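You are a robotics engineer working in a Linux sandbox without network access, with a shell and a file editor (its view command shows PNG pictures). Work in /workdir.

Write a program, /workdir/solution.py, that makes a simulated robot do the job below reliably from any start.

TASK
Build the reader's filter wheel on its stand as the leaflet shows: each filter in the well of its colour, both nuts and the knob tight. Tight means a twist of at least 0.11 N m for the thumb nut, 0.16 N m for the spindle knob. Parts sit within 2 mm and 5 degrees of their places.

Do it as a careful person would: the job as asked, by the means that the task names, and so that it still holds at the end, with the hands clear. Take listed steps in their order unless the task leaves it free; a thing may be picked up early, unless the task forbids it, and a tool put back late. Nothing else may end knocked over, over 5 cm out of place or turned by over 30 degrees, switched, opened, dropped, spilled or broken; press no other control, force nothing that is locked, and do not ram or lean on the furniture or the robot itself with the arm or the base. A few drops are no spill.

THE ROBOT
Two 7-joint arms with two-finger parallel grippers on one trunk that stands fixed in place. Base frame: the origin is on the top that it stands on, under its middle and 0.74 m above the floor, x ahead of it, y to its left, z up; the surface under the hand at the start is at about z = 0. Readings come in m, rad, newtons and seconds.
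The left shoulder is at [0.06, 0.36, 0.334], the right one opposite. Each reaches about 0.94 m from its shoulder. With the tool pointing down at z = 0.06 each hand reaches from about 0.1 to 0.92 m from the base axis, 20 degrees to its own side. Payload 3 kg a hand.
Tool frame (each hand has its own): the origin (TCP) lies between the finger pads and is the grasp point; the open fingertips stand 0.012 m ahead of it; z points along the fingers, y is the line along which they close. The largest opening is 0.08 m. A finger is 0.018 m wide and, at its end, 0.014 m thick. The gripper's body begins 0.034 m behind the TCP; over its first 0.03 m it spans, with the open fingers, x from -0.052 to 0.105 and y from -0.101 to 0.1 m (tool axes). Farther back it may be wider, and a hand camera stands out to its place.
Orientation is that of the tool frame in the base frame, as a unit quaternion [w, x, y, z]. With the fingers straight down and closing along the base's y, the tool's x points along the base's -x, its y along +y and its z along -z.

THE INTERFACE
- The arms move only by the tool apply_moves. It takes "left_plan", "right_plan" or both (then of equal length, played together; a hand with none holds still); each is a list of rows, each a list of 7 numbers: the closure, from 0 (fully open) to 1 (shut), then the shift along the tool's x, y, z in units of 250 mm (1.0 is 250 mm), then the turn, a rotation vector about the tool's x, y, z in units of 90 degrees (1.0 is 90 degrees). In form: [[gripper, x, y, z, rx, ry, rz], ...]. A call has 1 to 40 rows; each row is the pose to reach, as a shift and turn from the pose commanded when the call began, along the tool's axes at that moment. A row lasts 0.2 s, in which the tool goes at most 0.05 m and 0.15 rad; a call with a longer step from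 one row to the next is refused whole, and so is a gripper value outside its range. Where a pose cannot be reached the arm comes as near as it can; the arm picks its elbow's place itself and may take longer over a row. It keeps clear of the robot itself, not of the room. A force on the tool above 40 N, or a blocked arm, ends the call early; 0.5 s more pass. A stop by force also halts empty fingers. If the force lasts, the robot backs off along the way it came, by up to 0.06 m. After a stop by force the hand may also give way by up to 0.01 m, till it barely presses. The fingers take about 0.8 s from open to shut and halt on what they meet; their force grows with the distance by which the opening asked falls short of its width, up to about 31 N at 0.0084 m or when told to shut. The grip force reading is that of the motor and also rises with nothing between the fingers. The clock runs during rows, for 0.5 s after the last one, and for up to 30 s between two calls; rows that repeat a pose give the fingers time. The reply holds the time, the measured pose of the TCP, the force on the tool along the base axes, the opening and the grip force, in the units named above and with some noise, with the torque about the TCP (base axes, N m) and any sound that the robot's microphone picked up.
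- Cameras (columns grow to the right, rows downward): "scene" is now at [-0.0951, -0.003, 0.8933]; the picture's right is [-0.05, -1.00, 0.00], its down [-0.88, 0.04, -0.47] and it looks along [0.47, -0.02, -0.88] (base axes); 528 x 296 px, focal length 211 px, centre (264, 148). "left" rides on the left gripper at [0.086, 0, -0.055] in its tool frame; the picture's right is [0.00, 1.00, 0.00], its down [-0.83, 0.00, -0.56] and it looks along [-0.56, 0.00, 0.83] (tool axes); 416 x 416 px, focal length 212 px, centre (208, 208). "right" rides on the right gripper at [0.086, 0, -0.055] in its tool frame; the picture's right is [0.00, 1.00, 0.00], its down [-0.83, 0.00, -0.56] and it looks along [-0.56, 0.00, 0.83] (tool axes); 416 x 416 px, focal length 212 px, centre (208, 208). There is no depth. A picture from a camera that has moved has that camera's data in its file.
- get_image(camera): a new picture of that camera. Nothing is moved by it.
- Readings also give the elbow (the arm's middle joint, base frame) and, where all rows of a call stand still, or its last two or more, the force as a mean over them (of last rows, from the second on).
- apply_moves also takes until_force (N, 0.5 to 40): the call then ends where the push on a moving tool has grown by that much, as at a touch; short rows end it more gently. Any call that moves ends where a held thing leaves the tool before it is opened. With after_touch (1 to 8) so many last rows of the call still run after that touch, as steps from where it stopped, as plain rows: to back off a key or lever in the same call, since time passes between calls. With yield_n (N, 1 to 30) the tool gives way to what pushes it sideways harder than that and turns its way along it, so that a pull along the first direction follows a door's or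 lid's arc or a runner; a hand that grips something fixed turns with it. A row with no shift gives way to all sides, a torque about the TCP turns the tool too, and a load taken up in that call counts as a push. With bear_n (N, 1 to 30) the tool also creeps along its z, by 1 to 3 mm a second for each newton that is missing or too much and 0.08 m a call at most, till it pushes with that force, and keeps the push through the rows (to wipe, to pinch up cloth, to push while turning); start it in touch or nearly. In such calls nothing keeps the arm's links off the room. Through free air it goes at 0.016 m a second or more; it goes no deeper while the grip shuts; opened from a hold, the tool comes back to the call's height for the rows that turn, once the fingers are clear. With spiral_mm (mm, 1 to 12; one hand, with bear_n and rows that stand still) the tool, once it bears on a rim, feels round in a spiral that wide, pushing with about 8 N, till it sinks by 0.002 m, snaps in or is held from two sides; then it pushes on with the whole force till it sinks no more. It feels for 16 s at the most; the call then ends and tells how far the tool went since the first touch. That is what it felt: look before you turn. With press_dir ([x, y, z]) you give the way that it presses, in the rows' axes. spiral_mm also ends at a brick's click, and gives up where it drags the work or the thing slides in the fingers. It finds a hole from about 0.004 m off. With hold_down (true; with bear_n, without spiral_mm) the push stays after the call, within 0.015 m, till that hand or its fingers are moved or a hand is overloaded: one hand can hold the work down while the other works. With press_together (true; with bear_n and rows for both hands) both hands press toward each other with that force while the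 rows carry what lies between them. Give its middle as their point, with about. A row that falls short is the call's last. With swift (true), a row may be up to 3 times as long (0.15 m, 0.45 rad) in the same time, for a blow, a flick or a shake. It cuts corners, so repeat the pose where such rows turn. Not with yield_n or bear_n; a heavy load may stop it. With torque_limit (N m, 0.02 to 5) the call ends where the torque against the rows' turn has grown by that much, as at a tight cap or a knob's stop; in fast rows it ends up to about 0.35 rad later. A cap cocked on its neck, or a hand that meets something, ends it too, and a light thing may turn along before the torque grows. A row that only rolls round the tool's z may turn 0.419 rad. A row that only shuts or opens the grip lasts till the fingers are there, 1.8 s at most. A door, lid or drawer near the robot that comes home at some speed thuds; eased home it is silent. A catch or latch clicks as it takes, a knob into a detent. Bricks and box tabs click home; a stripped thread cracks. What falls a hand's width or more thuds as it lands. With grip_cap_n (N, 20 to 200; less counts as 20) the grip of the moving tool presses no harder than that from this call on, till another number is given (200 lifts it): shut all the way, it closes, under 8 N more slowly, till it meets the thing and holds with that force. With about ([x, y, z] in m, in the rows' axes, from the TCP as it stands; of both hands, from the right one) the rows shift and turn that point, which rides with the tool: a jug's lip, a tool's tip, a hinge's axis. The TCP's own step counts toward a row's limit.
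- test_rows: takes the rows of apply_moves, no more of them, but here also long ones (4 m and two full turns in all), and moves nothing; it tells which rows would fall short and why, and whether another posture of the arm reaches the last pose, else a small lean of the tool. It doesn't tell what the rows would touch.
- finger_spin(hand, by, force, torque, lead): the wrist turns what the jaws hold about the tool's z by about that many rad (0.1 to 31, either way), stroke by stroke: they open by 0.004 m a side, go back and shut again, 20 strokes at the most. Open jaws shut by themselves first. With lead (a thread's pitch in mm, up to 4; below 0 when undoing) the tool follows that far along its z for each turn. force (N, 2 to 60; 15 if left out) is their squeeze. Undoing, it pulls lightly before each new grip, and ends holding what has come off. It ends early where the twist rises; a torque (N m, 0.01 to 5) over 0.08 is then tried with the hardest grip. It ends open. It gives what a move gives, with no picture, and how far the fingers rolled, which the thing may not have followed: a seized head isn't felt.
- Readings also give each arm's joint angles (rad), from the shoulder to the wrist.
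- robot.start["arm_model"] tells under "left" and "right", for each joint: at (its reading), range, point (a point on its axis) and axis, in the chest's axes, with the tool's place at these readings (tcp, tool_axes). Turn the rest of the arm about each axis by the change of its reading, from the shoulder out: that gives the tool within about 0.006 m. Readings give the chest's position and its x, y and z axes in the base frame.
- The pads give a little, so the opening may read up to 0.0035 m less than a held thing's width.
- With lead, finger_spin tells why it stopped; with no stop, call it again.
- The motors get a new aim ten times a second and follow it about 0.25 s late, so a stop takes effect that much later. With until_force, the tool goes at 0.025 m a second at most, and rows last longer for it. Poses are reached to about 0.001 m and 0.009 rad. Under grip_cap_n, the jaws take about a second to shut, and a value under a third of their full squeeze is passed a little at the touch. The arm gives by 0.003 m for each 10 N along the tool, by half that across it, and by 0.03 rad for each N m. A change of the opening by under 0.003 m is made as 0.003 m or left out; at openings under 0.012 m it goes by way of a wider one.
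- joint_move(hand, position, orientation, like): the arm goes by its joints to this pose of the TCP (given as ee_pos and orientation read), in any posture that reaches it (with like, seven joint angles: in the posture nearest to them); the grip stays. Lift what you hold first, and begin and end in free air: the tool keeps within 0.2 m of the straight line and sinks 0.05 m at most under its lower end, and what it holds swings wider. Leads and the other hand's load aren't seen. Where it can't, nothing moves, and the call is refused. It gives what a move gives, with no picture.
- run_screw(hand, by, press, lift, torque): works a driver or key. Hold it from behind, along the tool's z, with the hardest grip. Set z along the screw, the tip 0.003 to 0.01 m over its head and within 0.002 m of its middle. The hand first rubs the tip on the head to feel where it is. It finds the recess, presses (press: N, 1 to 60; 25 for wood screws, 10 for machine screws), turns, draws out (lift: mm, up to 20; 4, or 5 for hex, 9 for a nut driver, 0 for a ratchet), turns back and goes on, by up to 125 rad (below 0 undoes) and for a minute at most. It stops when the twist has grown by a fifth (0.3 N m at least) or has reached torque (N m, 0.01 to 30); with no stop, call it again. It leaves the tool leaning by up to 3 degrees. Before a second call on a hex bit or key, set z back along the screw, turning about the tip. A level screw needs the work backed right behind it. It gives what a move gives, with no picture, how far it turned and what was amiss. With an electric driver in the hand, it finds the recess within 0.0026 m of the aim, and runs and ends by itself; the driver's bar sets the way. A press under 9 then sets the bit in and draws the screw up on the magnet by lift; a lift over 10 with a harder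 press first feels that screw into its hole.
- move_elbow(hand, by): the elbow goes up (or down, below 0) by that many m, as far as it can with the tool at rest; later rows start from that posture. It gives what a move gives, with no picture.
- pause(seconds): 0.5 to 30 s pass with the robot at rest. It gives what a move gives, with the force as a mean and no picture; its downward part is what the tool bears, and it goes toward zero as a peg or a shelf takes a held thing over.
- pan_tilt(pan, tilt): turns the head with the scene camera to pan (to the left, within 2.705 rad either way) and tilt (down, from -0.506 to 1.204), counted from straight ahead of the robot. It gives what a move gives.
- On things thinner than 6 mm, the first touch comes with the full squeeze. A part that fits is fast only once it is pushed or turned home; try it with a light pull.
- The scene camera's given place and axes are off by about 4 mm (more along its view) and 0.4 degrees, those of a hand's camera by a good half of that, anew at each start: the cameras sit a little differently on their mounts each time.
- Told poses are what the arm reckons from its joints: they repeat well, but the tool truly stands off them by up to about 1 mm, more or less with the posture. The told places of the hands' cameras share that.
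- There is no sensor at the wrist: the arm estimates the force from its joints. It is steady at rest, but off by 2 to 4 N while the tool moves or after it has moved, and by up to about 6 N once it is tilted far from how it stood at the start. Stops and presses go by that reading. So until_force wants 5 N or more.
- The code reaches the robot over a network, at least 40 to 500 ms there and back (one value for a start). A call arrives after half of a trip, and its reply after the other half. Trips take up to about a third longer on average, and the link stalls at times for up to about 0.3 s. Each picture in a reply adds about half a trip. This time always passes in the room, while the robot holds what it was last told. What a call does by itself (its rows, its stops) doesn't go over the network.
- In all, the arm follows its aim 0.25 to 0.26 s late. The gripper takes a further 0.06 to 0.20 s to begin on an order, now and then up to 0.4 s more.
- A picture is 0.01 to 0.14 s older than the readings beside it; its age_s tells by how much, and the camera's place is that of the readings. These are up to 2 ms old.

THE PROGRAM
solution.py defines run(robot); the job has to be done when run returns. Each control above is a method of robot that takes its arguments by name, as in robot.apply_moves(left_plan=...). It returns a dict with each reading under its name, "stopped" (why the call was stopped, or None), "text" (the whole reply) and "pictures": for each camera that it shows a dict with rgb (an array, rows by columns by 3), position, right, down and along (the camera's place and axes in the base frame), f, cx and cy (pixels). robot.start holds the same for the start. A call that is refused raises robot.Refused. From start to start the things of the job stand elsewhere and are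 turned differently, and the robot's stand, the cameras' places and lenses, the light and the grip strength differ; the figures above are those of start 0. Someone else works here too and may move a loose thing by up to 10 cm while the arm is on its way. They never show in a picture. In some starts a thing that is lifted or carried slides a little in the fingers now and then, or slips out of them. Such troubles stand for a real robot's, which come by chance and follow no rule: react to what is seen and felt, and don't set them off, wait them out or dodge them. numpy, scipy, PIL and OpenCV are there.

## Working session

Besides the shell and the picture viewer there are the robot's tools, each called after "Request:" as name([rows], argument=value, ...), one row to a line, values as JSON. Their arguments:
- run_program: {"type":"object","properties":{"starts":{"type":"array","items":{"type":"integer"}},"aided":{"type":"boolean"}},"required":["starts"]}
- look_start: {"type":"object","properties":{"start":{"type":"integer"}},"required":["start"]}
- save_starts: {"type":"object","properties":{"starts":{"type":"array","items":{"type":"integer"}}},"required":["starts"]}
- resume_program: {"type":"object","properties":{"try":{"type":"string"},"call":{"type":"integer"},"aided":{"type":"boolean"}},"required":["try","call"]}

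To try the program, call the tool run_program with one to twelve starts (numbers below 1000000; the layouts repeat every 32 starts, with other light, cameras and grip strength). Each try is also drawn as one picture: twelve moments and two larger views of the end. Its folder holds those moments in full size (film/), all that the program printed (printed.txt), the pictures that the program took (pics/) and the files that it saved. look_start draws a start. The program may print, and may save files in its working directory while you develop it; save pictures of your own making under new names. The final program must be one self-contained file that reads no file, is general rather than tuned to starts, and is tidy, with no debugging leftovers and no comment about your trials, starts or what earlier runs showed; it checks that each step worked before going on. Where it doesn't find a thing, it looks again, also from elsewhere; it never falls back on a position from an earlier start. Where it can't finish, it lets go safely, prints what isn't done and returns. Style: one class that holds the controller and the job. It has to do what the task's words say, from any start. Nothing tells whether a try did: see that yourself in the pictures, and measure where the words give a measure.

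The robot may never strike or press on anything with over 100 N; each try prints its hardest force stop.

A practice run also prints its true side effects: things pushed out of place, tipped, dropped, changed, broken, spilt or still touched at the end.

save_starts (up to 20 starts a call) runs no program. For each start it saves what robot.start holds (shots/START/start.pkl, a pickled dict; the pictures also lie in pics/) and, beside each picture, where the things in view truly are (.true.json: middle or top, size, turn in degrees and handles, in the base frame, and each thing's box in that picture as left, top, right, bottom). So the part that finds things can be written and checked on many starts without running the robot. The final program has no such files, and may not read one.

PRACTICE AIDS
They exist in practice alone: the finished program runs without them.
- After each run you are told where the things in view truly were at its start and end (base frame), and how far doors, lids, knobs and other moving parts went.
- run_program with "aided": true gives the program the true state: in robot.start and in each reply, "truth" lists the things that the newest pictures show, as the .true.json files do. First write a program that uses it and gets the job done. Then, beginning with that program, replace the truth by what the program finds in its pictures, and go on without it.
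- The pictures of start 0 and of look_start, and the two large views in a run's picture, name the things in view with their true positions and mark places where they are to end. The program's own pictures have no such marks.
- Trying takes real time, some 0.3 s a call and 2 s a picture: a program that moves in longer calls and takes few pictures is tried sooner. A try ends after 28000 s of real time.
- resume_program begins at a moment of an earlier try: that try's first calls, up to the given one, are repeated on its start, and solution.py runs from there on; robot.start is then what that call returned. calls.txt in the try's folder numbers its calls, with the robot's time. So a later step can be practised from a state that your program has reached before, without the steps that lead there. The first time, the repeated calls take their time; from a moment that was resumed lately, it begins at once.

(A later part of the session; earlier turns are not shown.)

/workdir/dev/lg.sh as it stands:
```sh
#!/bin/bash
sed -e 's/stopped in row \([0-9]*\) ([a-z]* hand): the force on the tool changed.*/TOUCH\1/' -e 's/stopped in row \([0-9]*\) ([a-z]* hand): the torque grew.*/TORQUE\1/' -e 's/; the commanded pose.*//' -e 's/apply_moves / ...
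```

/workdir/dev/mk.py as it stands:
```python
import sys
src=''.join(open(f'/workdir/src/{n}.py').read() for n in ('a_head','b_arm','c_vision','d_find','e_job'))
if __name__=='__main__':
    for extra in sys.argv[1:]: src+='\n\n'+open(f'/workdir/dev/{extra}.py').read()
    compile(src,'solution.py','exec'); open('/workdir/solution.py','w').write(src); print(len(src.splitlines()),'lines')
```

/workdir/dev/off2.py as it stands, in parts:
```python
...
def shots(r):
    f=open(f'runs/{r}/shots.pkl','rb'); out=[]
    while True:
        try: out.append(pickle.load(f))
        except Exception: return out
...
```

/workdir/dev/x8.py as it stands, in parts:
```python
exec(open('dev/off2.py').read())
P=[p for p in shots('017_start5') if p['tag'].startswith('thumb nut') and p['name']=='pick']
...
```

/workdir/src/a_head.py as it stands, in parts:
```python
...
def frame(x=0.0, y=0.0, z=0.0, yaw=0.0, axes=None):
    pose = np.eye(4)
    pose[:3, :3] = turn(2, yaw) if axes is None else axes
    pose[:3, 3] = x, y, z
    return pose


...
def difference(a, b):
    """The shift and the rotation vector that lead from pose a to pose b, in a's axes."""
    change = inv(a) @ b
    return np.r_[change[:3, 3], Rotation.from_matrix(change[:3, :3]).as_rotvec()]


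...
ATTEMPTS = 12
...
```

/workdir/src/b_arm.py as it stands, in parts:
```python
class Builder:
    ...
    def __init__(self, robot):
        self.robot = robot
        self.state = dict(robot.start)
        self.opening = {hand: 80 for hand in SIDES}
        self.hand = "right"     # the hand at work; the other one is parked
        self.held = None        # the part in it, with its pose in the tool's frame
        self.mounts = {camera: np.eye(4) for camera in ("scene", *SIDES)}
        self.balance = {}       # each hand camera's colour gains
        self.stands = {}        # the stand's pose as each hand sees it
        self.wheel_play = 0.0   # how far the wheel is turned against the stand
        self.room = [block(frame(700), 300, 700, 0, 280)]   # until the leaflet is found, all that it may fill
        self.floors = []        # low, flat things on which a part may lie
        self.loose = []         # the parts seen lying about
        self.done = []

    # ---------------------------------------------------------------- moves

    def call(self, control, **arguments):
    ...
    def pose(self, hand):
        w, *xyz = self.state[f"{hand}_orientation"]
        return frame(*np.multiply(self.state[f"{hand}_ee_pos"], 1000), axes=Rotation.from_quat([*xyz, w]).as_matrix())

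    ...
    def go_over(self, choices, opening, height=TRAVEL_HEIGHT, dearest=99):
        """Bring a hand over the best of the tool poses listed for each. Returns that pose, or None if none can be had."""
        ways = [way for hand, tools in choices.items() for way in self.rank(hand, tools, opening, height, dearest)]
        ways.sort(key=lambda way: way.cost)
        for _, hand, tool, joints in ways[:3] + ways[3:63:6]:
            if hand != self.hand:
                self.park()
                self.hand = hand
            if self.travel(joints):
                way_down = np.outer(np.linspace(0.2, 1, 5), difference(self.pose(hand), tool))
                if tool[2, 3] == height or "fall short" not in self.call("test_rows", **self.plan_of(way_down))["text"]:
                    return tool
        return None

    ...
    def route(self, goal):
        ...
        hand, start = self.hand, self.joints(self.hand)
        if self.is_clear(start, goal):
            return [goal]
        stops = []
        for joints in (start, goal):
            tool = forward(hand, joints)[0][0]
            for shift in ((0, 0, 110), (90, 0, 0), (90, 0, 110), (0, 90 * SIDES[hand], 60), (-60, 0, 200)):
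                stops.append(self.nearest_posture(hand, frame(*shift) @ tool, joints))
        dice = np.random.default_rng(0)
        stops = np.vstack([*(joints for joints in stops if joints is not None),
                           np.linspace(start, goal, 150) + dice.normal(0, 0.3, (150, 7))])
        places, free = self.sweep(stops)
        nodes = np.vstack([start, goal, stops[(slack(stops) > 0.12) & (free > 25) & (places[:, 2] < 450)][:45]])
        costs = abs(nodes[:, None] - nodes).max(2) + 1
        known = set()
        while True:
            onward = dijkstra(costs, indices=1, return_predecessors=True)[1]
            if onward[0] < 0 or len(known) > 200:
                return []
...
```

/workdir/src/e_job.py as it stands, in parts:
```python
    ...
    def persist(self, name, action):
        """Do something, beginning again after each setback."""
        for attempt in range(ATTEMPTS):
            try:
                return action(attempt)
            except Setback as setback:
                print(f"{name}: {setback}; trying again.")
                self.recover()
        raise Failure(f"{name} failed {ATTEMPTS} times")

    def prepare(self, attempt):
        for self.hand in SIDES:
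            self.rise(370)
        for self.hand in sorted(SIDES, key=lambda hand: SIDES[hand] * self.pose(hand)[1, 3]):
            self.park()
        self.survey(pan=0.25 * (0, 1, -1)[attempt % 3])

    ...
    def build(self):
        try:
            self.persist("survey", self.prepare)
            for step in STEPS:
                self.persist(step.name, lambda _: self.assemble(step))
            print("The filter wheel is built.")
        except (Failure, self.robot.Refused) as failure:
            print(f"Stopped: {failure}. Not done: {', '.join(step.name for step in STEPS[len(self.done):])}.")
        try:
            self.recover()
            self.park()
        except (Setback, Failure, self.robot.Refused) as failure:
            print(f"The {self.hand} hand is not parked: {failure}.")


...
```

```bash
cd /workdir && cat > dev/ed.py <<'EOF'
def sub(f,a,b):
    s=open(f).read(); assert s.count(a)==1,(f,a,s.count(a)); open(f,'w').write(s.replace(a,b))
A,B,C,D,E=[f'src/{n}.py' for n in ('a_head','b_arm','c_vision','d_find','e_job')]
EOF
python3 - <<'EOF'
exec(open('dev/ed.py').read())
sub(B,'''        self.done = []
''','''        self.done = []
        self.attempt = 0        # the more often a step has been begun, the more the choice of ways varies
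        self.dice = np.random.default_rng(0)
''')
sub(B,"ways.sort(key=lambda way: way.cost)","ways.sort(key=lambda way: way.cost + self.dice.uniform(0, self.attempt / 2))")
sub(B,"difference(self.pose(hand), tool))\n                if","difference(self.pose(hand), tool @ frame(z=4)))\n                if")
sub(B,'''        dice = np.random.default_rng(0)
''','')
sub(B,"+ dice.normal(","+ self.dice.normal(")
sub(E,'''        for attempt in range(ATTEMPTS):
            try:
                return action(attempt)''','''        for self.attempt in range(ATTEMPTS):
            try:
                return action()''')
sub(E,"def prepare(self, attempt):","def prepare(self):")
sub(E,"[attempt % 3]","[self.attempt % 3]")
sub(E,"lambda _: self.assemble","lambda: self.assemble")
EOF
python3 dev/mk.py dbg
```

```text
1171 lines
```

Request:
run_program(starts=[38,37,1,2], aided=true)

```text
start 38: the program ran to its end; ended at 237 s after 125 calls; force stops 0; side effects: none; picture: runs/019_start38/film.png
truly, at the start (base frame, m): filter wheel middle [0.143, 0.202, 0.017], turned 56.0 degrees; optical filter middle [0.441, -0.173, 0.007], turned 58.0 degrees; retaining plate middle [0.426, 0.383, 0.008], turned -6.0 degrees; drive pulley middle [0.375, -0.244, 0.007], turned -173.0 degrees; spindle knob middle [0.439, -0.289, 0.01], turned -179.0 degrees; leaflet middle [0.584, -0.005, 0.133], turned -90.0 degrees
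truly, at the end (base frame, m): filter wheel middle [0.28, -0.005, 0.045], turned -90.0 degrees; optical filter middle [0.357, -0.343, 0.007], turned -46.0 degrees; optical filter middle [0.157, -0.392, 0.007], turned -30.0 degrees; optical filter middle [0.309, -0.429, 0.007], turned 5.0 degrees; optical filter middle [0.441, -0.173, 0.007], turned 58.0 degrees; retaining plate middle [0.426, 0.383, 0.008], turned -6.0 degrees; drive pulley middle [0.375, -0.244, 0.007], turned -173.0 degrees; thumb nut middle [0.401, -0.113, 0.007], turned -150.0 degrees; thumb nut middle [0.074, -0.239, 0.007], turned 89.0 degrees; spindle knob middle [0.439, -0.289, 0.01], turned -179.0 degrees; filter holder middle [0.255, -0.23, 0.004], turned -90.0 degrees
9 -0.07 -0.11]
[76 141]     seat [0. 0. 0.] 0.79
[76 141] == blue filter
[79 147]   reach left [ 353.41 -181.51   19.5 ] yaw -0.52 lean 0.00 [ 1.05  0.47  0.03  1.97 -0.03  0.7   0.57]
[80 147]     sight filter blue 0.30/-134 [ 353.28 -182.12] yaw -0.0 score 0.59 tcp [ 353.2 -181.3  129.7]
[82 150]     sight filter blue 0.27/-133 [ 353.24 -181.95] yaw -0.0 score 0.58 tcp [ 353.6 -182.    42.2]
[83 152]      apply_moves {'until_force': 15} [ 352.7 -182.6   19.5] F [1.4, -0.3, 0.6] T -0.01 w 0.0395  |  
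[84 152]     sight filter blue 0.28/-137 [ 353.25 -182.01] yaw -0.0 score 0.55 tcp [ 352.7 -182.6   19.5]
[90 159]     grasp [-0.17  0.   19.5 ] w 23.7 [-1.1  -0.27  0.  ] [-0. -0.  0.] 0.54 [-1.12 -0.18  1.31] [-0.8   4.1  -0.07] 0.59
[90 159]     assembly [ 0.24  0.51 -0.04]
[91 161]     insert [299.09  43.05  50.5 ] now [  0.38   0.01 -11.8   -0.28  -0.73   2.33]
[92 163]      apply_moves {'until_force': 15} [299.5  42.8  50.3] F [1.1, 0.2, 0.9] T 0.0 w 0.0237  |  
[95 166]     assembly [ 0.22  0.46 -0.06]
[95 166]     seat [0. 0. 0.] 0.67
[95 166] == violet filter
[97 170]   reach left [ 220.92 -355.38   17.5 ] yaw -2.36 lean 0.40 [ 0.62  0.83  0.72  1.7  -0.23  0.62 -1.06]
[98 170]     sight filter violet 0.19/-93 [ 219.09 -358.54] yaw -0.0 score 0.84 tcp [ 254.1 -321.6  130. ]
[100 173]     sight pulley white 0.00/0 [ 214.05 -351.83] yaw 0.0 score 0.10 tcp [ 228.9 -349.    42.2]
violet filter: it is not where it was; trying again.
[101 175] == violet filter
violet filter: no hand gets at it; trying again.
[103 177] == violet filter
violet filter: no hand gets at it; trying again.
[105 182] == violet filter
violet filter: no hand gets at it; trying again.
[107 188] == violet filter
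violet filter: no hand gets at it; trying again.
[109 192] == violet filter
violet filter: no hand gets at it; trying again.
[111 198] == violet filter
violet filter: no hand gets at it; trying again.
[113 202] == violet filter
violet filter: no hand gets at it; trying again.
[115 207] == violet filter
violet filter: no hand gets at it; trying again.
[117 212] == violet filter
violet filter: no hand gets at it; trying again.
[119 218] == violet filter
violet filter: no hand gets at it; trying again.
[121 223] == violet filter
violet filter: no hand gets at it; trying again.
Stopped: violet filter failed 12 times. Not done: violet filter, white filter, red filter, orange filter, yellow filter, green filter, retaining plate, thumb nut 1, thumb nut 2, drive pulley, spindle knob.

start 37: the program ran to its end; ended at 850 s after 460 calls; force stops 0; side effects: none; picture: runs/019_start37/film.png
truly, at the start (base frame, m): filter wheel middle [0.315, 0.283, 0.017], turned 165.0 degrees; optical filter middle [0.407, -0.162, 0.007], turned 109.0 degrees; optical filter middle [0.431, -0.287, 0.007], turned -60.0 degrees; optical filter middle [0.102, -0.131, 0.007], turned 153.0 degrees; optical filter middle [0.356, 0.162, 0.007], turned 156.0 degrees; optical filter middle [0.016, -0.122, 0.007], turned 4.0 degrees; optical filter middle [0.105, -0.234, 0.007], turned 134.0 degrees; optical filter middle [0.292, -0.251, 0.007], turned 166.0 degrees; retaining plate middle [0.223, 0.555, 0.008], turned 8.0 degrees; drive pulley middle [0.365, -0.235, 0.007], turned -80.0 degrees; spindle knob middle [0.347, -0.118, 0.01], turned -17.0 degrees; leaflet middle [0.534, 0.095, 0.133], turned -90.0 degrees
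truly, at the end (base frame, m): filter wheel middle [0.23, 0.095, 0.045], turned -91.0 degrees; optical filter middle [0.182, 0.115, 0.038], turned 131.0 degrees; optical filter middle [0.211, 0.143, 0.038], turned -8.0 degrees; optical filter middle [0.251, 0.142, 0.038], turned -139.0 degrees; optical filter middle [0.279, 0.113, 0.038], turned 162.0 degrees; optical filter middle [0.277, 0.074, 0.038], turned 161.0 degrees; optical filter middle [0.249, 0.046, 0.038], turned 160.0 degrees; optical filter middle [0.209, 0.047, 0.038], turned 129.0 degrees; optical filter middle [0.182, 0.076, 0.038], turned -177.0 degrees; retaining plate middle [0.23, 0.095, 0.053], turned -91.0 degrees; drive pulley middle [0.23, 0.095, 0.069], turned -6.0 degrees; thumb nut middle [0.231, 0.158, 0.055], turned 127.0 degrees; thumb nut middle [0.229, 0.032, 0.055], turned 12.0 degrees; spindle knob middle [0.23, 0.095, 0.086], turned -14.0 degrees; leaflet middle [0.534, 0.095, 0.133], turned -90.0 degrees
3 696]     assembly [-0.42 -0.01 -1.39]
[423 696]     seat [-0.  -0.  -0.5] 0.65
[423 696] == spindle knob
[425 698]   reach right [ 347.31 -117.61   17.  ] yaw 0.00 lean 0.00 [ 0.7  -0.08 -0.    2.81  0.01  0.41  0.69]
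[426 698]     sight knob white 0.00/0 [ 347.33 -117.97] yaw 0.0 score 0.70 tcp [ 347.1 -118.   130. ]
[428 701]     sight knob white 0.00/0 [ 346.82 -117.67] yaw 0.0 score 0.64 tcp [ 347.7 -118.1   45. ]
[429 703]      apply_moves {'until_force': 15} [ 346.8 -117.6   16.8] F [0.5, 0.7, 1.2] T 0.16 w 0.045  |  
[430 703]     sight knob white 0.00/0 [ 347.36 -117.89] yaw 0.0 score 0.58 tcp [ 346.8 -117.6   16.8]
[436 709]     grasp [-0.52  0.   16.8 ] w 30.3 [ 0.47 -0.27 -0.  ] [ 0. -0. -0.] 0.68 [ 0.58 -0.34 -0.19] [ 0.04 -0.41  0.  ] 0.69
[436 709]     assembly [ 0.04  0.19 -1.32]
[437 710]     insert [229.68  94.88  99.3 ] now [-0.03 -0.02 -9.1   5.97 -0.13 -3.54]
[438 711]      apply_moves {'until_force': 15} [229.8  95.   99.1] F [-0.3, 1.3, 5.0] T 0.0 w 0.0303  |  
[439 712]      apply_moves {'torque_limit': 0.4} [229.8  95.1  99.1] F [1.3, -1.3, 2.4] T 0.11 w 0.0303  |  
[441 721]      apply_moves {'torque_limit': 0.4} [229.5  95.2  97.8] F [1.7, 1.0, 0.4] T 0.18 w 0.0309  |  
[443 729]      apply_moves {'torque_limit': 0.4} [230.3  94.9  96.5] F [3.3, 1.1, -0.1] T 0.17 w 0.0312  |  
[445 737]      apply_moves {'torque_limit': 0.4} [230.2  95.2  96.2] F [1.6, 0.6, -0.3] T 0.12 w 0.0309  |  
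[447 745]      apply_moves {'torque_limit': 0.4} [230.1  95.   95.4] F [3.4, 2.1, -0.5] T 0.05 w 0.0306  |  
[449 753]      apply_moves {'torque_limit': 0.4} [229.7  94.7  95.2] F [0.8, 1.2, 0.2] T 0.17 w 0.0303  | stopped in row 9 (right hand): the torque grew by the amount asked; the commanded pose is now the measured one 
[450 784]      finger_spin {'hand': 'right', 'by': 8, 'force': 30, 'lead': 1.0, 'torque': 0.20800000000000002} [229.8  95.2  93.9] F [0.6, 0.0, 0.7] T 0.31 w 0.0475 7.994 |  
[451 832]      finger_spin {'hand': 'right', 'by': 8, 'force': 30, 'lead': 1.0, 'torque': 0.20800000000000002} [229.7  95.6  92.5] F [1.7, -0.2, -0.1] T 0.04 w 0.0476 7.383 | the twist at the wrist rose to the torque asked for 
[452 845]      finger_spin {'hand': 'right', 'by': 8, 'force': 30, 'lead': 0.01, 'torque': 0.20800000000000002} [229.7  95.5  92.4] F [0.3, -0.2, -0.3] T -0.03 w 0.0475 0.017 | the twist at the wrist rose to the torque asked for 
[455 847]     assembly [-0.07  0.14 -1.25]
[455 847]     seat [0. 0. 0.] 0.57
The filter wheel is built.

start 1: the program ran to its end; ended at 815 s after 417 calls; force stops 0; side effects: none; picture: runs/019_start1/film.png
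truly, at the start (base frame, m): filter wheel middle [0.218, 0.105, 0.017], turned -170.0 degrees; optical filter middle [0.213, -0.293, 0.007], turned 63.0 degrees; optical filter middle [0.394, -0.176, 0.007], turned -113.0 degrees; optical filter middle [0.188, -0.128, 0.007], turned 168.0 degrees; optical filter middle [0.349, -0.429, 0.007], turned -77.0 degrees; optical filter middle [0.502, -0.1, 0.007], turned -21.0 degrees; optical filter middle [0.493, -0.05, 0.007], turned 56.0 degrees; optical filter middle [0.225, -0.367, 0.007], turned 36.0 degrees; retaining plate middle [0.438, 0.314, 0.008], turned -92.0 degrees; drive pulley middle [0.405, -0.504, 0.007], turned 36.0 degrees; thumb nut middle [0.491, 0.001, 0.007], turned -161.0 degrees; thumb nut middle [0.479, -0.291, 0.007], turned -69.0 degrees; spindle knob middle [0.419, -0.233, 0.01], turned 23.0 degrees; leaflet middle [0.634, -0.055, 0.133], turned -90.0 degrees
truly, at the end (base frame, m): filter wheel middle [0.33, -0.055, 0.045], turned -91.0 degrees; optical filter middle [0.282, -0.034, 0.038], turned -74.0 degrees; optical filter middle [0.311, -0.007, 0.038], turned -17.0 degrees; optical filter middle [0.351, -0.008, 0.038], turned -157.0 degrees; optical filter middle [0.378, -0.036, 0.038], turned -70.0 degrees; optical filter middle [0.377, -0.076, 0.038], turned -155.0 degrees; optical filter middle [0.349, -0.104, 0.038], turned -23.0 degrees; optical filter middle [0.309, -0.103, 0.038], turned 18.0 degrees; optical filter middle [0.282, -0.074, 0.038], turned 87.0 degrees; retaining plate middle [0.33, -0.055, 0.053], turned -91.0 degrees; drive pulley middle [0.33, -0.055, 0.069], turned 35.0 degrees; thumb nut middle [0.329, -0.118, 0.055], turned -134.0 degrees; thumb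 nut middle [0.331, 0.008, 0.055], turned -93.0 degrees; spindle knob middle [0.33, -0.055, 0.086], turned 40.0 degrees; filter holder middle [0.305, -0.28, 0.004], turned -90.0 degrees
 694] == spindle knob
[377 697]   reach right [ 417.21 -232.88   17.  ] yaw -0.52 lean 0.00 [ 0.24 -0.07  0.11  2.79  0.02  0.42  0.86]
[378 697]     sight knob white 0.00/0 [ 417.29 -232.83] yaw 0.0 score 0.74 tcp [ 417.  -233.3  129.9]
[380 700]     sight knob white 0.00/0 [ 417.74 -232.7 ] yaw -0.0 score 0.52 tcp [ 417.7 -232.1   45.1]
[381 702]      apply_moves {'until_force': 15} [ 418.2 -232.8   16.8] F [0.4, -1.7, -0.1] T -0.07 w 0.0477  |  
[382 702]     sight knob white 0.00/0 [ 417.68 -232.52] yaw -0.0 score 0.42 tcp [ 418.2 -232.8   16.8]
[388 709]     grasp [ 0.59  0.   16.8 ] w 31.099999999999998 [ 0.11 -0.64 -0.  ] [0. 0. 0.] 0.61 [ 1.06 -0.62 -0.55] [-0.01  0.43  0.  ] 0.61
[388 709]     assembly [ 0.    0.02 -1.22]
[389 711]     insert [329.63 -55.75  99.3 ] now [-0.02  0.16 -9.   -0.   -0.   -1.64]
[390 712]      apply_moves {'until_force': 15} [330.  -55.3  99.7] F [-0.9, -0.1, 1.9] T -0.14 w 0.031  |  
[391 714]      apply_moves {'torque_limit': 0.4} [329.7 -55.7  99.6] F [-1.1, -2.7, 2.7] T -0.14 w 0.031  |  
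[393 722]      apply_moves {'torque_limit': 0.4} [329.3 -55.2  97.4] F [-7.2, -0.3, 0.7] T -0.15 w 0.0311  |  
[395 732]      apply_moves {'torque_limit': 0.4} [329.3 -55.1  97.2] F [-4.6, -3.2, 0.7] T -0.19 w 0.0311  |  
[397 740]      apply_moves {'torque_limit': 0.4} [329.2 -55.1  96.3] F [-4.3, 3.4, -0.7] T -0.16 w 0.0304  |  
[399 749]      apply_moves {'torque_limit': 0.4} [328.8 -54.9  94.8] F [-3.9, 4.4, -0.7] T -0.23 w 0.0304  |  
[401 758]      apply_moves {'torque_limit': 0.4} [329.8 -55.4  94.2] F [-1.7, -2.5, 0.9] T -0.11 w 0.0311  |  
[403 767]      apply_moves {'torque_limit': 0.4} [329.5 -55.3  93.2] F [-1.2, -0.7, 0.2] T -0.06 w 0.0313  |  
[405 775]      apply_moves {'torque_limit': 0.4} [329.3 -55.4  93.9] F [-3.8, -1.3, 0.2] T -0.22 w 0.031  |  
[407 782]      apply_moves {'torque_limit': 0.4} [329.1 -55.4  93.5] F [-4.9, -0.8, 0.8] T -0.23 w 0.0311  |  
[408 798]      finger_spin {'hand': 'right', 'by': 8, 'force': 30, 'lead': 1.0, 'torque': 0.20800000000000002} [329.1 -55.   91.7] F [-2.2, 0.2, -0.1] T -0.09 w 0.0486 1.536 | the twist at the wrist rose to the torque asked for 
[409 810]      finger_spin {'hand': 'right', 'by': 8, 'force': 30, 'lead': 0.01, 'torque': 0.20800000000000002} [329.3 -54.7  91.6] F [-0.1, -1.3, -0.2] T -0.14 w 0.0475 0.017 | the twist at the wrist rose to the torque asked for 
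[412 813]     assembly [ 0.2  -0.4  -1.13]
[412 813]     seat [0.  0.  0.5] 0.58
The filter wheel is built.

start 2: the program ran to its end; ended at 1036 s after 434 calls; force stops 0; side effects: none; picture: runs/019_start2/film.png
truly, at the start (base frame, m): filter wheel middle [0.154, 0.204, 0.017], turned -75.0 degrees; optical filter middle [0.471, 0.125, 0.007], turned 163.0 degrees; optical filter middle [0.516, -0.251, 0.007], turned 15.0 degrees; optical filter middle [0.48, -0.007, 0.007], turned 34.0 degrees; optical filter middle [0.468, -0.226, 0.007], turned -72.0 degrees; retaining plate middle [0.475, 0.414, 0.008], turned -30.0 degrees; drive pulley middle [0.162, -0.051, 0.007], turned -17.0 degrees; thumb nut middle [0.484, -0.394, 0.007], turned -128.0 degrees; spindle knob middle [0.43, -0.169, 0.01], turned -149.0 degrees; leaflet middle [0.626, 0.042, 0.133], turned -90.0 degrees; filter holder middle [0.305, -0.18, 0.004], turned -90.0 degrees
truly, at the end (base frame, m): filter wheel middle [0.33, 0.045, 0.045], turned -89.0 degrees; retaining plate middle [0.33, 0.046, 0.053], turned -89.0 degrees; drive pulley middle [0.162, -0.051, 0.007], turned -17.0 degrees; spindle knob middle [0.43, -0.169, 0.01], turned -149.0 degrees; filter holder middle [0.305, -0.18, 0.004], turned -90.0 degrees
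imit': 0.4} [329.1 108.2  65.5] F [0.9, -0.6, 2.4] T 0.08 w 0.0187  |  
[355 577]      apply_moves {'torque_limit': 0.4} [329.9 108.3  64.8] F [0.8, 0.1, 4.0] T 0.15 w 0.0187  |  
[357 581]      apply_moves {'torque_limit': 0.4} [329.9 108.2  64.6] F [0.7, -0.4, -0.5] T -0.05 w 0.0187  |  
[358 610]      finger_spin {'hand': 'left', 'by': 8, 'force': 30, 'lead': 0.8, 'torque': 0.14300000000000002} [329.3 108.5  64.3] F [0.6, 0.4, 0.4] T 0.18 w 0.0297 7.994 |  
[359 638]      finger_spin {'hand': 'left', 'by': 8, 'force': 30, 'lead': 0.8, 'torque': 0.14300000000000002} [329.  108.8  64.5] F [1.0, -0.9, -2.3] T 0.05 w 0.0308 7.994 |  
[360 674]      finger_spin {'hand': 'left', 'by': 8, 'force': 30, 'lead': 0.8, 'torque': 0.14300000000000002} [328.7 108.6  64.5] F [1.8, 0.4, -0.8] T 0.17 w 0.0297 7.994 |  
[361 710]      finger_spin {'hand': 'left', 'by': 8, 'force': 30, 'lead': 0.8, 'torque': 0.14300000000000002} [328.2 108.5  64.6] F [1.7, -0.8, 1.2] T 0.04 w 0.0297 7.994 |  
[362 739]      finger_spin {'hand': 'left', 'by': 8, 'force': 30, 'lead': 0.8, 'torque': 0.14300000000000002} [328.2 108.4  64.9] F [0.8, -0.6, 0.8] T 0.13 w 0.0297 7.994 |  
[363 776]      finger_spin {'hand': 'left', 'by': 8, 'force': 30, 'lead': 0.8, 'torque': 0.14300000000000002} [328.  108.5  64.5] F [1.5, -0.4, 0.5] T 0.07 w 0.0297 7.994 |  
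[364 804]      finger_spin {'hand': 'left', 'by': 8, 'force': 30, 'lead': 0.8, 'torque': 0.14300000000000002} [328.1 108.4  65.4] F [1.5, 0.2, 0.7] T 0.1 w 0.0297 7.994 |  
[365 840]      finger_spin {'hand': 'left', 'by': 8, 'force': 30, 'lead': 0.8, 'torque': 0.14300000000000002} [328.3 108.1  64.9] F [1.5, -0.2, 0.2] T 0.27 w 0.0297 7.994 |  
[366 869]      finger_spin {'hand': 'left', 'by': 8, 'force': 30, 'lead': 0.8, 'torque': 0.14300000000000002} [328.4 108.   65.2] F [1.8, -0.1, 0.1] T 0.02 w 0.0297 7.994 |  
[369 872]     assembly [ 0.33 -0.52  0.56]
[369 872]     seat [-0. -0. -2.] 0.56
thumb nut 2: it does not get tight; trying again.
[369 872] == thumb nut 2
[372 878]   reach left [329.72 108.34  64.83] yaw 2.67 lean 0.00 [ 0.72 -0.09  0.03  2.83  0.01  0.4  -2.87]
[373 878]     sight nut white 0.00/0 [328.83 107.12] yaw -87.0 score 0.55 tcp [329.4 108.1 129.6]
[375 880]     sight nut white 0.00/0 [330.86 107.24] yaw -87.0 score 0.34 tcp [329.1 107.8  91.2]
thumb nut 2: it is not where it was; trying again.
[376 881] == thumb nut 2
Stopped: the thumb nut 2 is nowhere to be seen. Not done: thumb nut 2, drive pulley, spindle knob.
```

```bash
cd /workdir; dev/lg.sh 019_start2 210 | sed -n '/== thumb nut 1/,$p' | head -75; grep -c sound runs/019_start*/printed.txt
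```

```text
[260 353] == thumb nut 1
[263 358] reach right [ 484.22 -393.44 16.5 ] yaw -0.52 lean 0.00 [-0.11 0.04 0.03 2.65 -0. 0.46 0.45]
[264 358] sight nut white 0.00/0 [ 485.48 -393.63] yaw -0.0 score 0.93 tcp [ 484.3 -393.2 130.6]
[266 360] sight nut white 0.00/0 [ 485.35 -393.22] yaw 0.0 score 0.82 tcp [ 485.6 -394. 41.9]
[267 363] {uf} [ 485.4 -393.2 15.5] F [0.9, 0.1, 3.2] T 0.16 w 0.0339 | 
[268 363] sight nut white 0.00/0 [ 485.44 -393.83] yaw 0.0 score 0.76 tcp [ 485.4 -393.2 15.5]
[274 370] grasp [-0.37 0. 15.5 ] w 19.0 [ 0.08 0.08 -0. ] [-0. 0. -0.] 0.67 [-0.04 0.14 0.36] [-0.4 1.38 -0. ] 0.7
[274 370] assembly [-0.33 -0.16 -0.07]
[275 371] insert [330.14 -17.83 68.29] now [ 0.47 0.29 -10.71 -0.14 4.38 5.44]
[276 373] {uf} [331. -17.7 68.5] F [-1.4, 0.9, 3.3] T 0.19 w 0.0189 | 
[277 374] {'torque_limit': 0.4} [331.2 -18.1 68.3] F [-0.4, 1.1, 2.7] T 0.21 w 0.0189 | 
[279 382] {'torque_limit': 0.4} [330.4 -18.1 67.2] F [0.1, -0.4, 1.8] T 0.04 w 0.0189 | 
[281 391] {'torque_limit': 0.4} [330.3 -17.6 66.6] F [0.2, 0.2, -0.2] T 0.1 w 0.0194 | 
[283 399] {'torque_limit': 0.4} [330.6 -18.1 66. ] F [0.1, 0.9, 0.7] T 0.03 w 0.0189 | 
[285 408] {'torque_limit': 0.4} [331.2 -18. 65.8] F [1.2, 0.9, 1.3] T 0.1 w 0.0194 | 
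[287 415] {'torque_limit': 0.4} [331.1 -18.3 64.5] F [-0.8, -0.5, 1.1] T 0.04 w 0.0189 | 
[289 423] {'torque_limit': 0.4} [330.9 -17.8 64.6] F [0.2, 0.8, 0.3] T -0.02 w 0.0194 | 
[291 431] {'torque_limit': 0.4} [331. -17.8 63.6] F [1.3, 1.3, 0.6] T 0.01 w 0.0189 | 
[293 438] {'torque_limit': 0.4} [330.5 -17.7 63.5] F [0.6, 1.6, 1.2] T 0.08 w 0.0194 | 
[294 453] finger_spin {'hand': 'right', 'by': 8, 'force': 30, 'lead': 0.8, 'torque': 0.143} [330.2 -18.1 63.1] F [0.7, 0.8, 0.6] T 0.04 w 0.031 1.798 | the twist at the wrist rose to the torque asked for 
[295 464] finger_spin {'hand': 'right', 'by': 8, 'force': 30, 'lead': 0.01, 'torque': 0.143} [331. -18.5 62.8] F [0.7, 1.0, 0.6] T -0.04 w 0.031 0.035 | the twist at the wrist rose to the torque asked for 
[298 466] assembly [ 0.05 0.02 -0.19]
[298 466] seat [0. 0. 1.] 0.73
[298 466] == thumb nut 2
[301 474] reach left [ 166.48 -253.99 17.5 ] yaw -1.83 lean 0.40 [ 0.76 0.41 0.56 2.34 -0.03 0.11 -0.56]
[302 474] sight nut white 0.00/0 [ 165.82 -256.7 ] yaw 0.0 score 0.89 tcp [ 178.6 -208.6 130.2]
[304 476] sight nut white 0.00/0 [ 165.73 -256.06] yaw 0.0 score 0.73 tcp [ 169.2 -243.7 41.8]
[305 479] {uf} [ 167.1 -253.1 17.6] F [1.0, -0.2, -1.3] T 0.05 w 0.0341 | 
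[306 479] sight nut white 0.00/0 [ 165.62 -257.19] yaw 0.0 score 0.62 tcp [ 167.1 -253.1 17.6]
thumb nut 2: it has to be taken again with an upright hand; trying again.
[312 488] {uf} [ 180.8 -206.1 17.5] F [1.7, 0.1, -1.5] T 0.02 w 0.0194 | 
[314 491] == thumb nut 2
[316 493] reach left [ 179.72 -210.27 16.5 ] yaw -2.62 lean 0.00 [ 1.1 0.41 0.26 2.1 -0.17 0.65 -1.15]
[317 493] sight nut white 0.00/0 [ 178.53 -208.94] yaw -0.3 score 0.89 tcp [ 179.4 -210.3 129.8]
[319 495] sight nut white 0.00/0 [ 178.64 -209.5 ] yaw -0.3 score 0.87 tcp [ 178.4 -209. 42.1]
[320 497] {uf} [ 179.2 -209.7 16.4] F [0.6, -0.2, 0.5] T 0.13 w 0.0343 | 
[321 497] sight nut white 0.00/0 [ 178.63 -209.34] yaw -0.3 score 0.91 tcp [ 179.2 -209.7 16.4]
[323 500] {} [ 178.9 -208.7 126.3] F [0.9, -0.7, -0.7] T 0.11 w 0.0 | stopped in row 4 (left hand): the held thing left the tool
thumb nut 2: it slipped out of the fingers; trying again.
[323 500] == thumb nut 2
[327 505] reach left [ 191.09 -234.09 16.5 ] yaw -2.88 lean 0.00 [ 0.93 0.5 0.44 1.99 -0.31 0.72 -1.32]
[328 505] sight nut white 0.00/0 [ 191.51 -233.98] yaw -0.0 score 0.81 tcp [ 191.2 -234.2 130.5]
[330 507] sight nut white 0.00/0 [ 192.88 -233.73] yaw -0.0 score 0.60 tcp [ 191.4 -233.7 41.1]
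[331 509] {uf} [ 193. -234.4 16.9] F [1.0, 0.1, 1.0] T 0.22 w 0.0341 | 
[332 509] sight nut white 0.00/0 [ 193.7 -233.69] yaw -0.0 score 0.48 tcp [ 193. -234.4 16.9]
[338 517] grasp [ 0.72 0. 16.91] w 18.7 [-0.51 -1. -0.01] [-0. -0. -0.] 0.36 [ 0.32 -0.5 -0.81] [-1.16 -1.83 -0.05] 0.45
[338 517] assembly [-0.08 0.51 -0.23]
[339 518] insert [329.61 108.08 69.69] now [ 0.46 0.08 -10.8 1.2 2.84 -4.08]
[340 520] {uf} [329.3 108.2 68.9] F [0.3, -0.2, -0.3] T 0.13 w 0.0187 | 
[341 522] {'torque_limit': 0.4} [329.4 107.8 68.8] F [0.9, -1.2, -1.1] T 0.05 w 0.0187 | 
[343 530] {'torque_limit': 0.4} [329.3 108.3 68.5] F [0.8, -1.1, 0.8] T 0.01 w 0.0187 | 
[345 538] {'torque_limit': 0.4} [330. 108.3 67.8] F [0.5, -1.5, -0.4] T 0.07 w 0.0187 | 
[347 546] {'torque_limit': 0.4} [329.2 107.6 67.4] F [0.3, -0.5, 1.7] T 0.19 w 0.0187 | 
[349 554] {'torque_limit': 0.4} [329.2 107.6 66.7] F [0.9, -1.0, 0.0] T 0.09 w 0.0189 | 
[351 562] {'torque_limit': 0.4} [329.1 107.9 66. ] F [-0.1, -0.6, 0.4] T 0.09 w 0.0189 | 
[353 569] {'torque_limit': 0.4} [329.1 108.2 65.5] F [0.9, -0.6, 2.4] T 0.08 w 0.0187 | 
[355 577] {'torque_limit': 0.4} [329.9 108.3 64.8] F [0.8, 0.1, 4.0] T 0.15 w 0.0187 | 
[357 581] {'torque_limit': 0.4} [329.9 108.2 64.6] F [0.7, -0.4, -0.5] T -0.05 w 0.0187 | 
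[358 610] finger_spin {'hand': 'left', 'by': 8, 'force': 30, 'lead': 0.8, 'torque': 0.143} [329.3 108.5 64.3] F [0.6, 0.4, 0.4] T 0.18 w 0.0297 7.994 | 
[359 638] finger_spin {'hand': 'left', 'by': 8, 'force': 30, 'lead': 0.8, 'torque': 0.143} [329. 108.8 64.5] F [1.0, -0.9, -2.3] T 0.05 w 0.0308 7.994 | 
[360 674] finger_spin {'hand': 'left', 'by': 8, 'force': 30, 'lead': 0.8, 'torque': 0.143} [328.7 108.6 64.5] F [1.8, 0.4, -0.8] T 0.17 w 0.0297 7.994 | 
[361 710] finger_spin {'hand': 'left', 'by': 8, 'force': 30, 'lead': 0.8, 'torque': 0.143} [328.2 108.5 64.6] F [1.7, -0.8, 1.2] T 0.04 w 0.0297 7.994 | 
[362 739] finger_spin {'hand': 'left', 'by': 8, 'force': 30, 'lead': 0.8, 'torque': 0.143} [328.2 108.4 64.9] F [0.8, -0.6, 0.8] T 0.13 w 0.0297 7.994 | 
[363 776] finger_spin {'hand': 'left', 'by': 8, 'force': 30, 'lead': 0.8, 'torque': 0.143} [328. 108.5 64.5] F [1.5, -0.4, 0.5] T 0.07 w 0.0297 7.994 | 
[364 804] finger_spin {'hand': 'left', 'by': 8, 'force': 30, 'lead': 0.8, 'torque': 0.143} [328.1 108.4 65.4] F [1.5, 0.2, 0.7] T 0.1 w 0.0297 7.994 | 
[365 840] finger_spin {'hand': 'left', 'by': 8, 'force': 30, 'lead': 0.8, 'torque': 0.143} [328.3 108.1 64.9] F [1.5, -0.2, 0.2] T 0.27 w 0.0297 7.994 | 
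[366 869] finger_spin {'hand': 'left', 'by': 8, 'force': 30, 'lead': 0.8, 'torque': 0.143} [328.4 108. 65.2] F [1.8, -0.1, 0.1] T 0.02 w 0.0297 7.994 | 
[369 872] assembly [ 0.33 -0.52 0.56]
[369 872] seat [-0. -0. -2.] 0.56
thumb nut 2: it does not get tight; trying again.
[369 872] == thumb nut 2
[372 878] reach left [329.72 108.34 64.83] yaw 2.67 lean 0.00 [ 0.72 -0.09 0.03 2.83 0.01 0.4 -2.87]
[373 878] sight nut white 0.00/0 [328.83 107.12] yaw -87.0 score 0.55 tcp [329.4 108.1 129.6]
[375 880] sight nut white 0.00/0 [330.86 107.24] yaw -87.0 score 0.34 tcp [329.1 107.8 91.2]
thumb nut 2: it is not where it was; trying again.
runs/019_start1/printed.txt:0
runs/019_start2/printed.txt:0
runs/019_start37/printed.txt:0
runs/019_start38/printed.txt:0
```

```bash
cd /workdir && cat > dev/sh.py <<'EOF'
exec(open('dev/off2.py').read())
# sh.py run n0 n1 [gain]
r,a,b=sys.argv[1],int(sys.argv[2]),int(sys.argv[3]); g=float(sys.argv[4]) if len(sys.argv)>4 else 1.5
P=[p for p in shots(r) if a<=p['n']<=b][:12]; ims=[]
for p in P:
    im=np.clip(cv2.imdecode(p['rgb'],-1)[...,::-1]*g,0,255).astype(np.uint8); im=cv2.resize(im,(500,500))
    cv2.putText(im,f"{p['n']} {p['name']} {p['tag']}",(5,490),0,.6,(0,255,255)); ims.append(im)
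while len(ims)%3: ims.append(ims[0]*0)
cv2.imwrite('v/sh.png',np.vstack([np.hstack(ims[i:i+3]) for i in range(0,len(ims),3)]))
for p in P: print(p['n'],[(t['name'][-6:],(np.array(t['centre'])*1000).round().tolist()) for t in p['truth'] or [] if (len(sys.argv)>5 and sys.argv[5] in t['name'])])
EOF
python3 dev/sh.py 019_start2 325 377 1.5 nut
```

```text
325 [('mb nut', [192.0, -235.0, 7.0]), ('mb nut', [330.0, -18.0, 55.0])]
328 [('mb nut', [192.0, -235.0, 7.0]), ('mb nut', [330.0, -18.0, 55.0])]
330 [('mb nut', [192.0, -235.0, 7.0]), ('mb nut', [330.0, -18.0, 55.0])]
332 [('mb nut', [192.0, -235.0, 7.0]), ('mb nut', [330.0, -18.0, 55.0])]
338 [('mb nut', [330.0, 106.0, 74.0]), ('mb nut', [330.0, -18.0, 55.0])]
369 [('mb nut', [329.0, 108.0, 55.0]), ('mb nut', [331.0, -18.0, 55.0])]
373 [('mb nut', [329.0, 108.0, 55.0]), ('mb nut', [331.0, -18.0, 55.0])]
375 [('mb nut', [329.0, 108.0, 55.0]), ('mb nut', [331.0, -18.0, 55.0])]
```

View /workdir/v/sh.png

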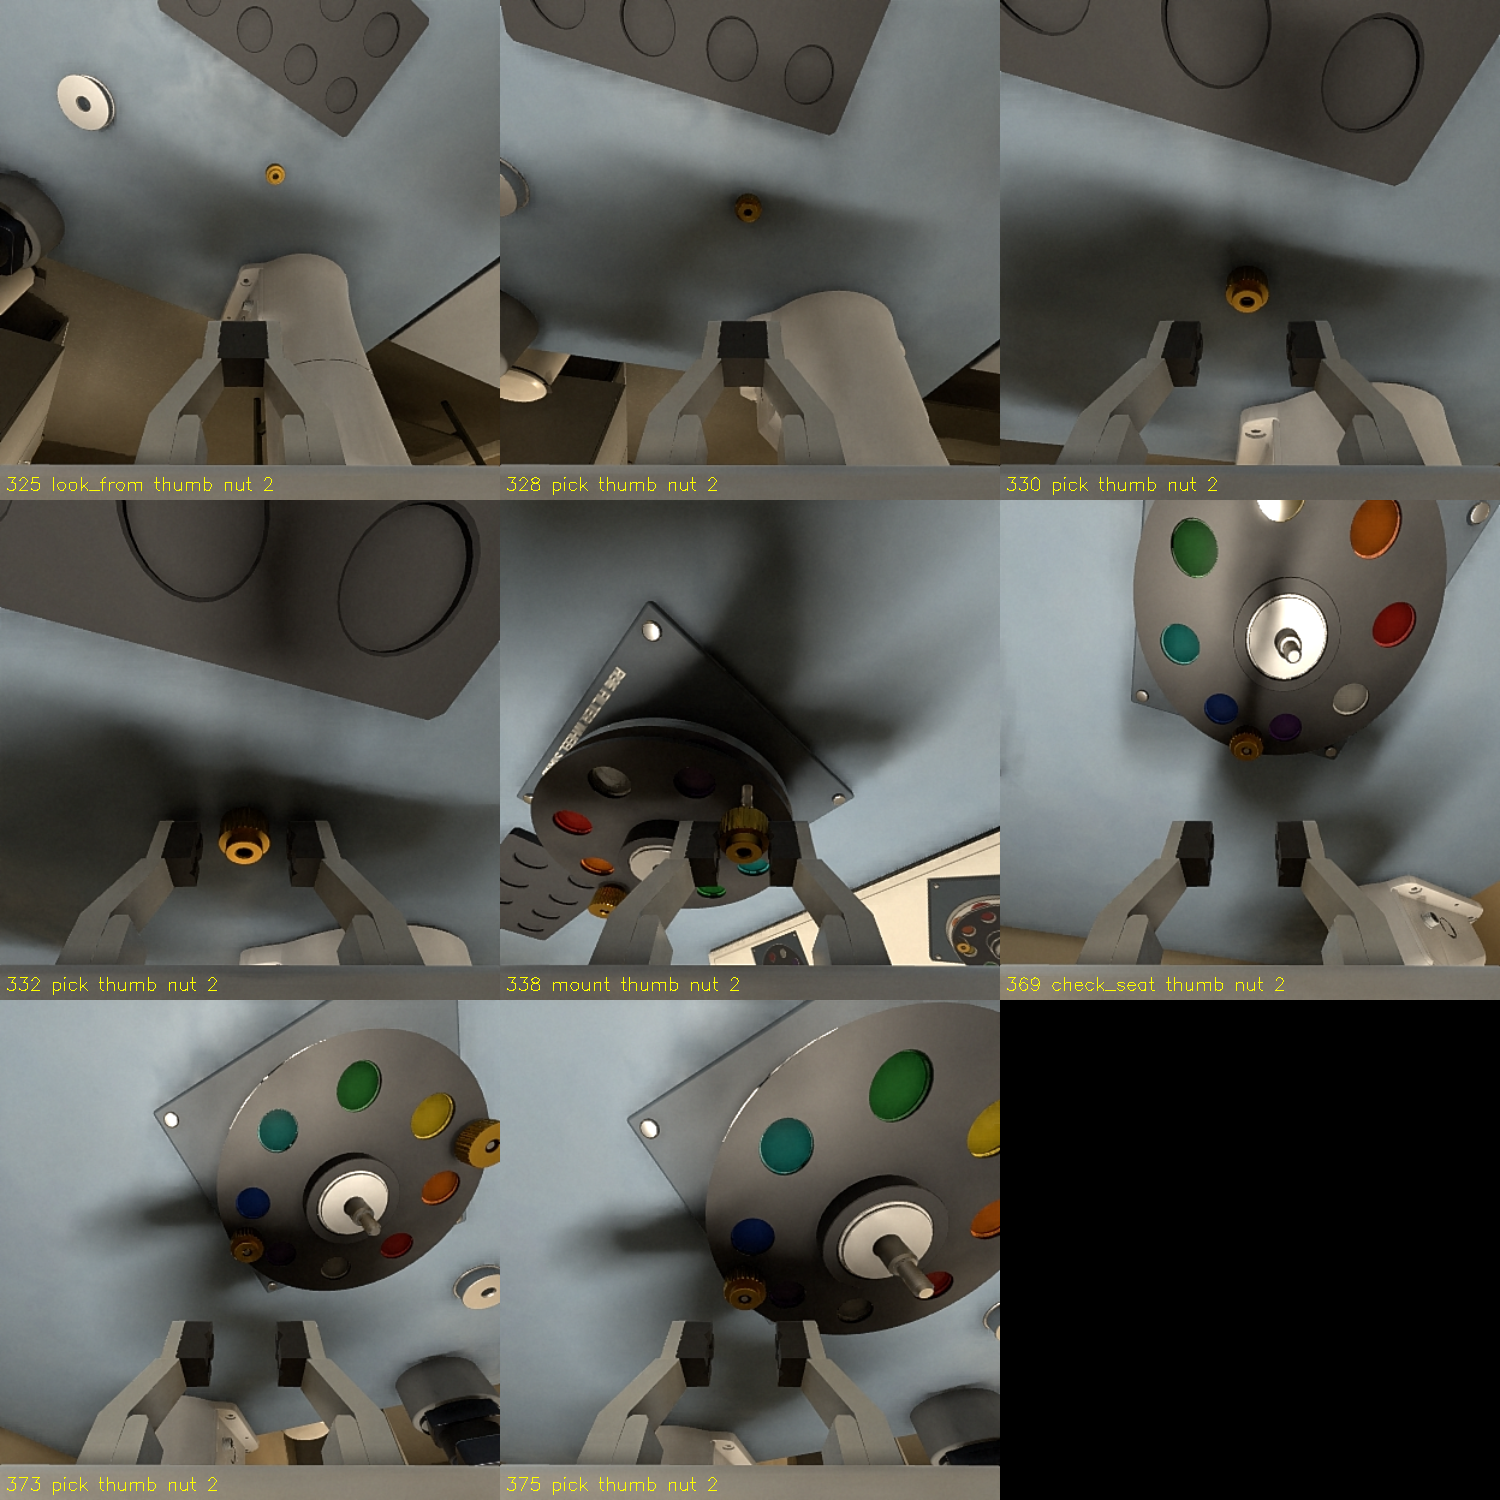

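```bash
cd /workdir && grep -h "trying again" runs/01[679]_*/printed.txt | sed 's/.*: //' | sort | uniq -c; grep -c "not where" runs/01[679]_*/printed.txt; python3 - <<'EOF'
exec(open('dev/off2.py').read())
P=shots('019_start2')
for p in P:
    if p['n'] in (321,325): print([t for t in p['truth'] if 'nut' in t['name']][0])
print({t['name']:t['size'] for p in P[:12] for t in p['truth'] or []})
EOF
sed -n 322,325p runs/019_start2/calls.txt | cut -c1-300; grep -h "grasp" runs/01[679]_*/printed.txt | python3 -c "
import sys,re,numpy as np
R=[]
for l in sys.stdin:
    v=re.findall(r'\[([^\]]*)\]',l); R.append([float(x) for x in v[2].split()]+[float(x) for x in v[4].split()]+[float(x) for x in v[5].split()]+[float(l.split()[-1])])
R=np.array(R); np.set_printoptions(precision=2,suppress=True,linewidth=150); print(len(R)); print(np.percentile(R,[0,2,10,50,90,98,100],axis=0))"
```

```text
      1 it does not get tight; trying again.
     28 it does not go in; trying again.
      9 it has slid in the fingers; trying again.
     31 it has to be taken again with an upright hand; trying again.
     20 it is not where it was; trying again.
      2 it slipped out of the fingers; trying again.
     22 no hand gets at it; trying again.
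      1 the fingers did not get it; trying again.
      2 the fingers met something; trying again.
      3 the hand does not get it to its seat; trying again.
runs/016_start0/printed.txt:0
runs/016_start13/printed.txt:0
runs/016_start3/printed.txt:1
runs/016_start7/printed.txt:0
runs/017_start14/printed.txt:0
runs/017_start4/printed.txt:0
runs/017_start5/printed.txt:13
runs/017_start6/printed.txt:0
runs/019_start1/printed.txt:2
runs/019_start2/printed.txt:2
runs/019_start37/printed.txt:1
runs/019_start38/printed.txt:1
{'name': 'thumb nut', 'centre': [0.18, -0.21, 0.007], 'size': [0.02, 0.02, 0.014], 'yaw': -49.0, 'tilt': 0, 'foot_top_z': [0.0, 0.014]}
{'name': 'thumb nut', 'centre': [0.192, -0.235, 0.007], 'size': [0.02, 0.02, 0.014], 'yaw': 98.0, 'tilt': 180, 'foot_top_z': [0.0, 0.014]}
{'filter wheel': [0.144, 0.144, 0.034], 'optical filter': [0.025, 0.025, 0.014], 'retaining plate': [0.144, 0.144, 0.015], 'drive pulley': [0.043, 0.043, 0.014], 'thumb nut': [0.02, 0.02, 0.014], 'spindle knob': [0.032, 0.032, 0.019], 'filter holder': [0.19, 0.1, 0.007], 'leaflet': [0.42, 0.193, 0.265], 'manifold cover': [0.27, 0.105, 0.051]}
322 499.1 s apply_moves
323 500.4 s apply_moves
324 501.6 s joint_move
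325 501.8 s get_image
181
[[-2.15 -1.64 -0.01 -2.58 -1.49 -1.48 -2.92 -2.55 -0.63  0.24]
 [-1.13 -1.01 -0.01 -1.83 -1.13 -1.17 -1.58 -1.8  -0.12  0.42]
 [-0.85 -0.69  0.   -1.01 -0.66 -0.95 -0.54 -0.39 -0.02  0.51]
 [ 0.07  0.    0.    0.01  0.02 -0.04  0.    0.27  0.    0.66]
 [ 0.94  0.92  0.    0.82  0.83  0.84  0.58  1.66  0.02  0.76]
 [ 1.54  1.36  0.01  1.6   1.25  1.19  1.12  2.43  0.16  0.82]
 [ 2.06  1.58  0.01  2.42  1.49  1.57  2.91  4.1   0.63  0.86]]
```

```bash
cd /workdir && python3 - <<'EOF'
exec(open('dev/off2.py').read())
P=[p for p in shots('019_start2') if p['name']=='pick']+[p for p in shots('019_start1') if p['name']=='pick'][-6:]
ims=[]
want=[p for p in P if p['state'][p['cam']+'_ee_pos'][2]<.025 and 'plate' not in p['tag']]
for p in want[:3]+want[-6:]:
    im=np.clip(cv2.imdecode(p['rgb'],-1)[...,::-1]*1.6,0,255).astype(np.uint8)[200:370,123:293][::-1,::-1]; ims.append(cv2.resize(im,None,fx=2.6,fy=2.6,interpolation=cv2.INTER_CUBIC))
cv2.imwrite('v/sh.png',np.vstack([np.hstack(ims[i:i+3]) for i in range(0,9,3)]))
EOF
```

```text
(no output)
```

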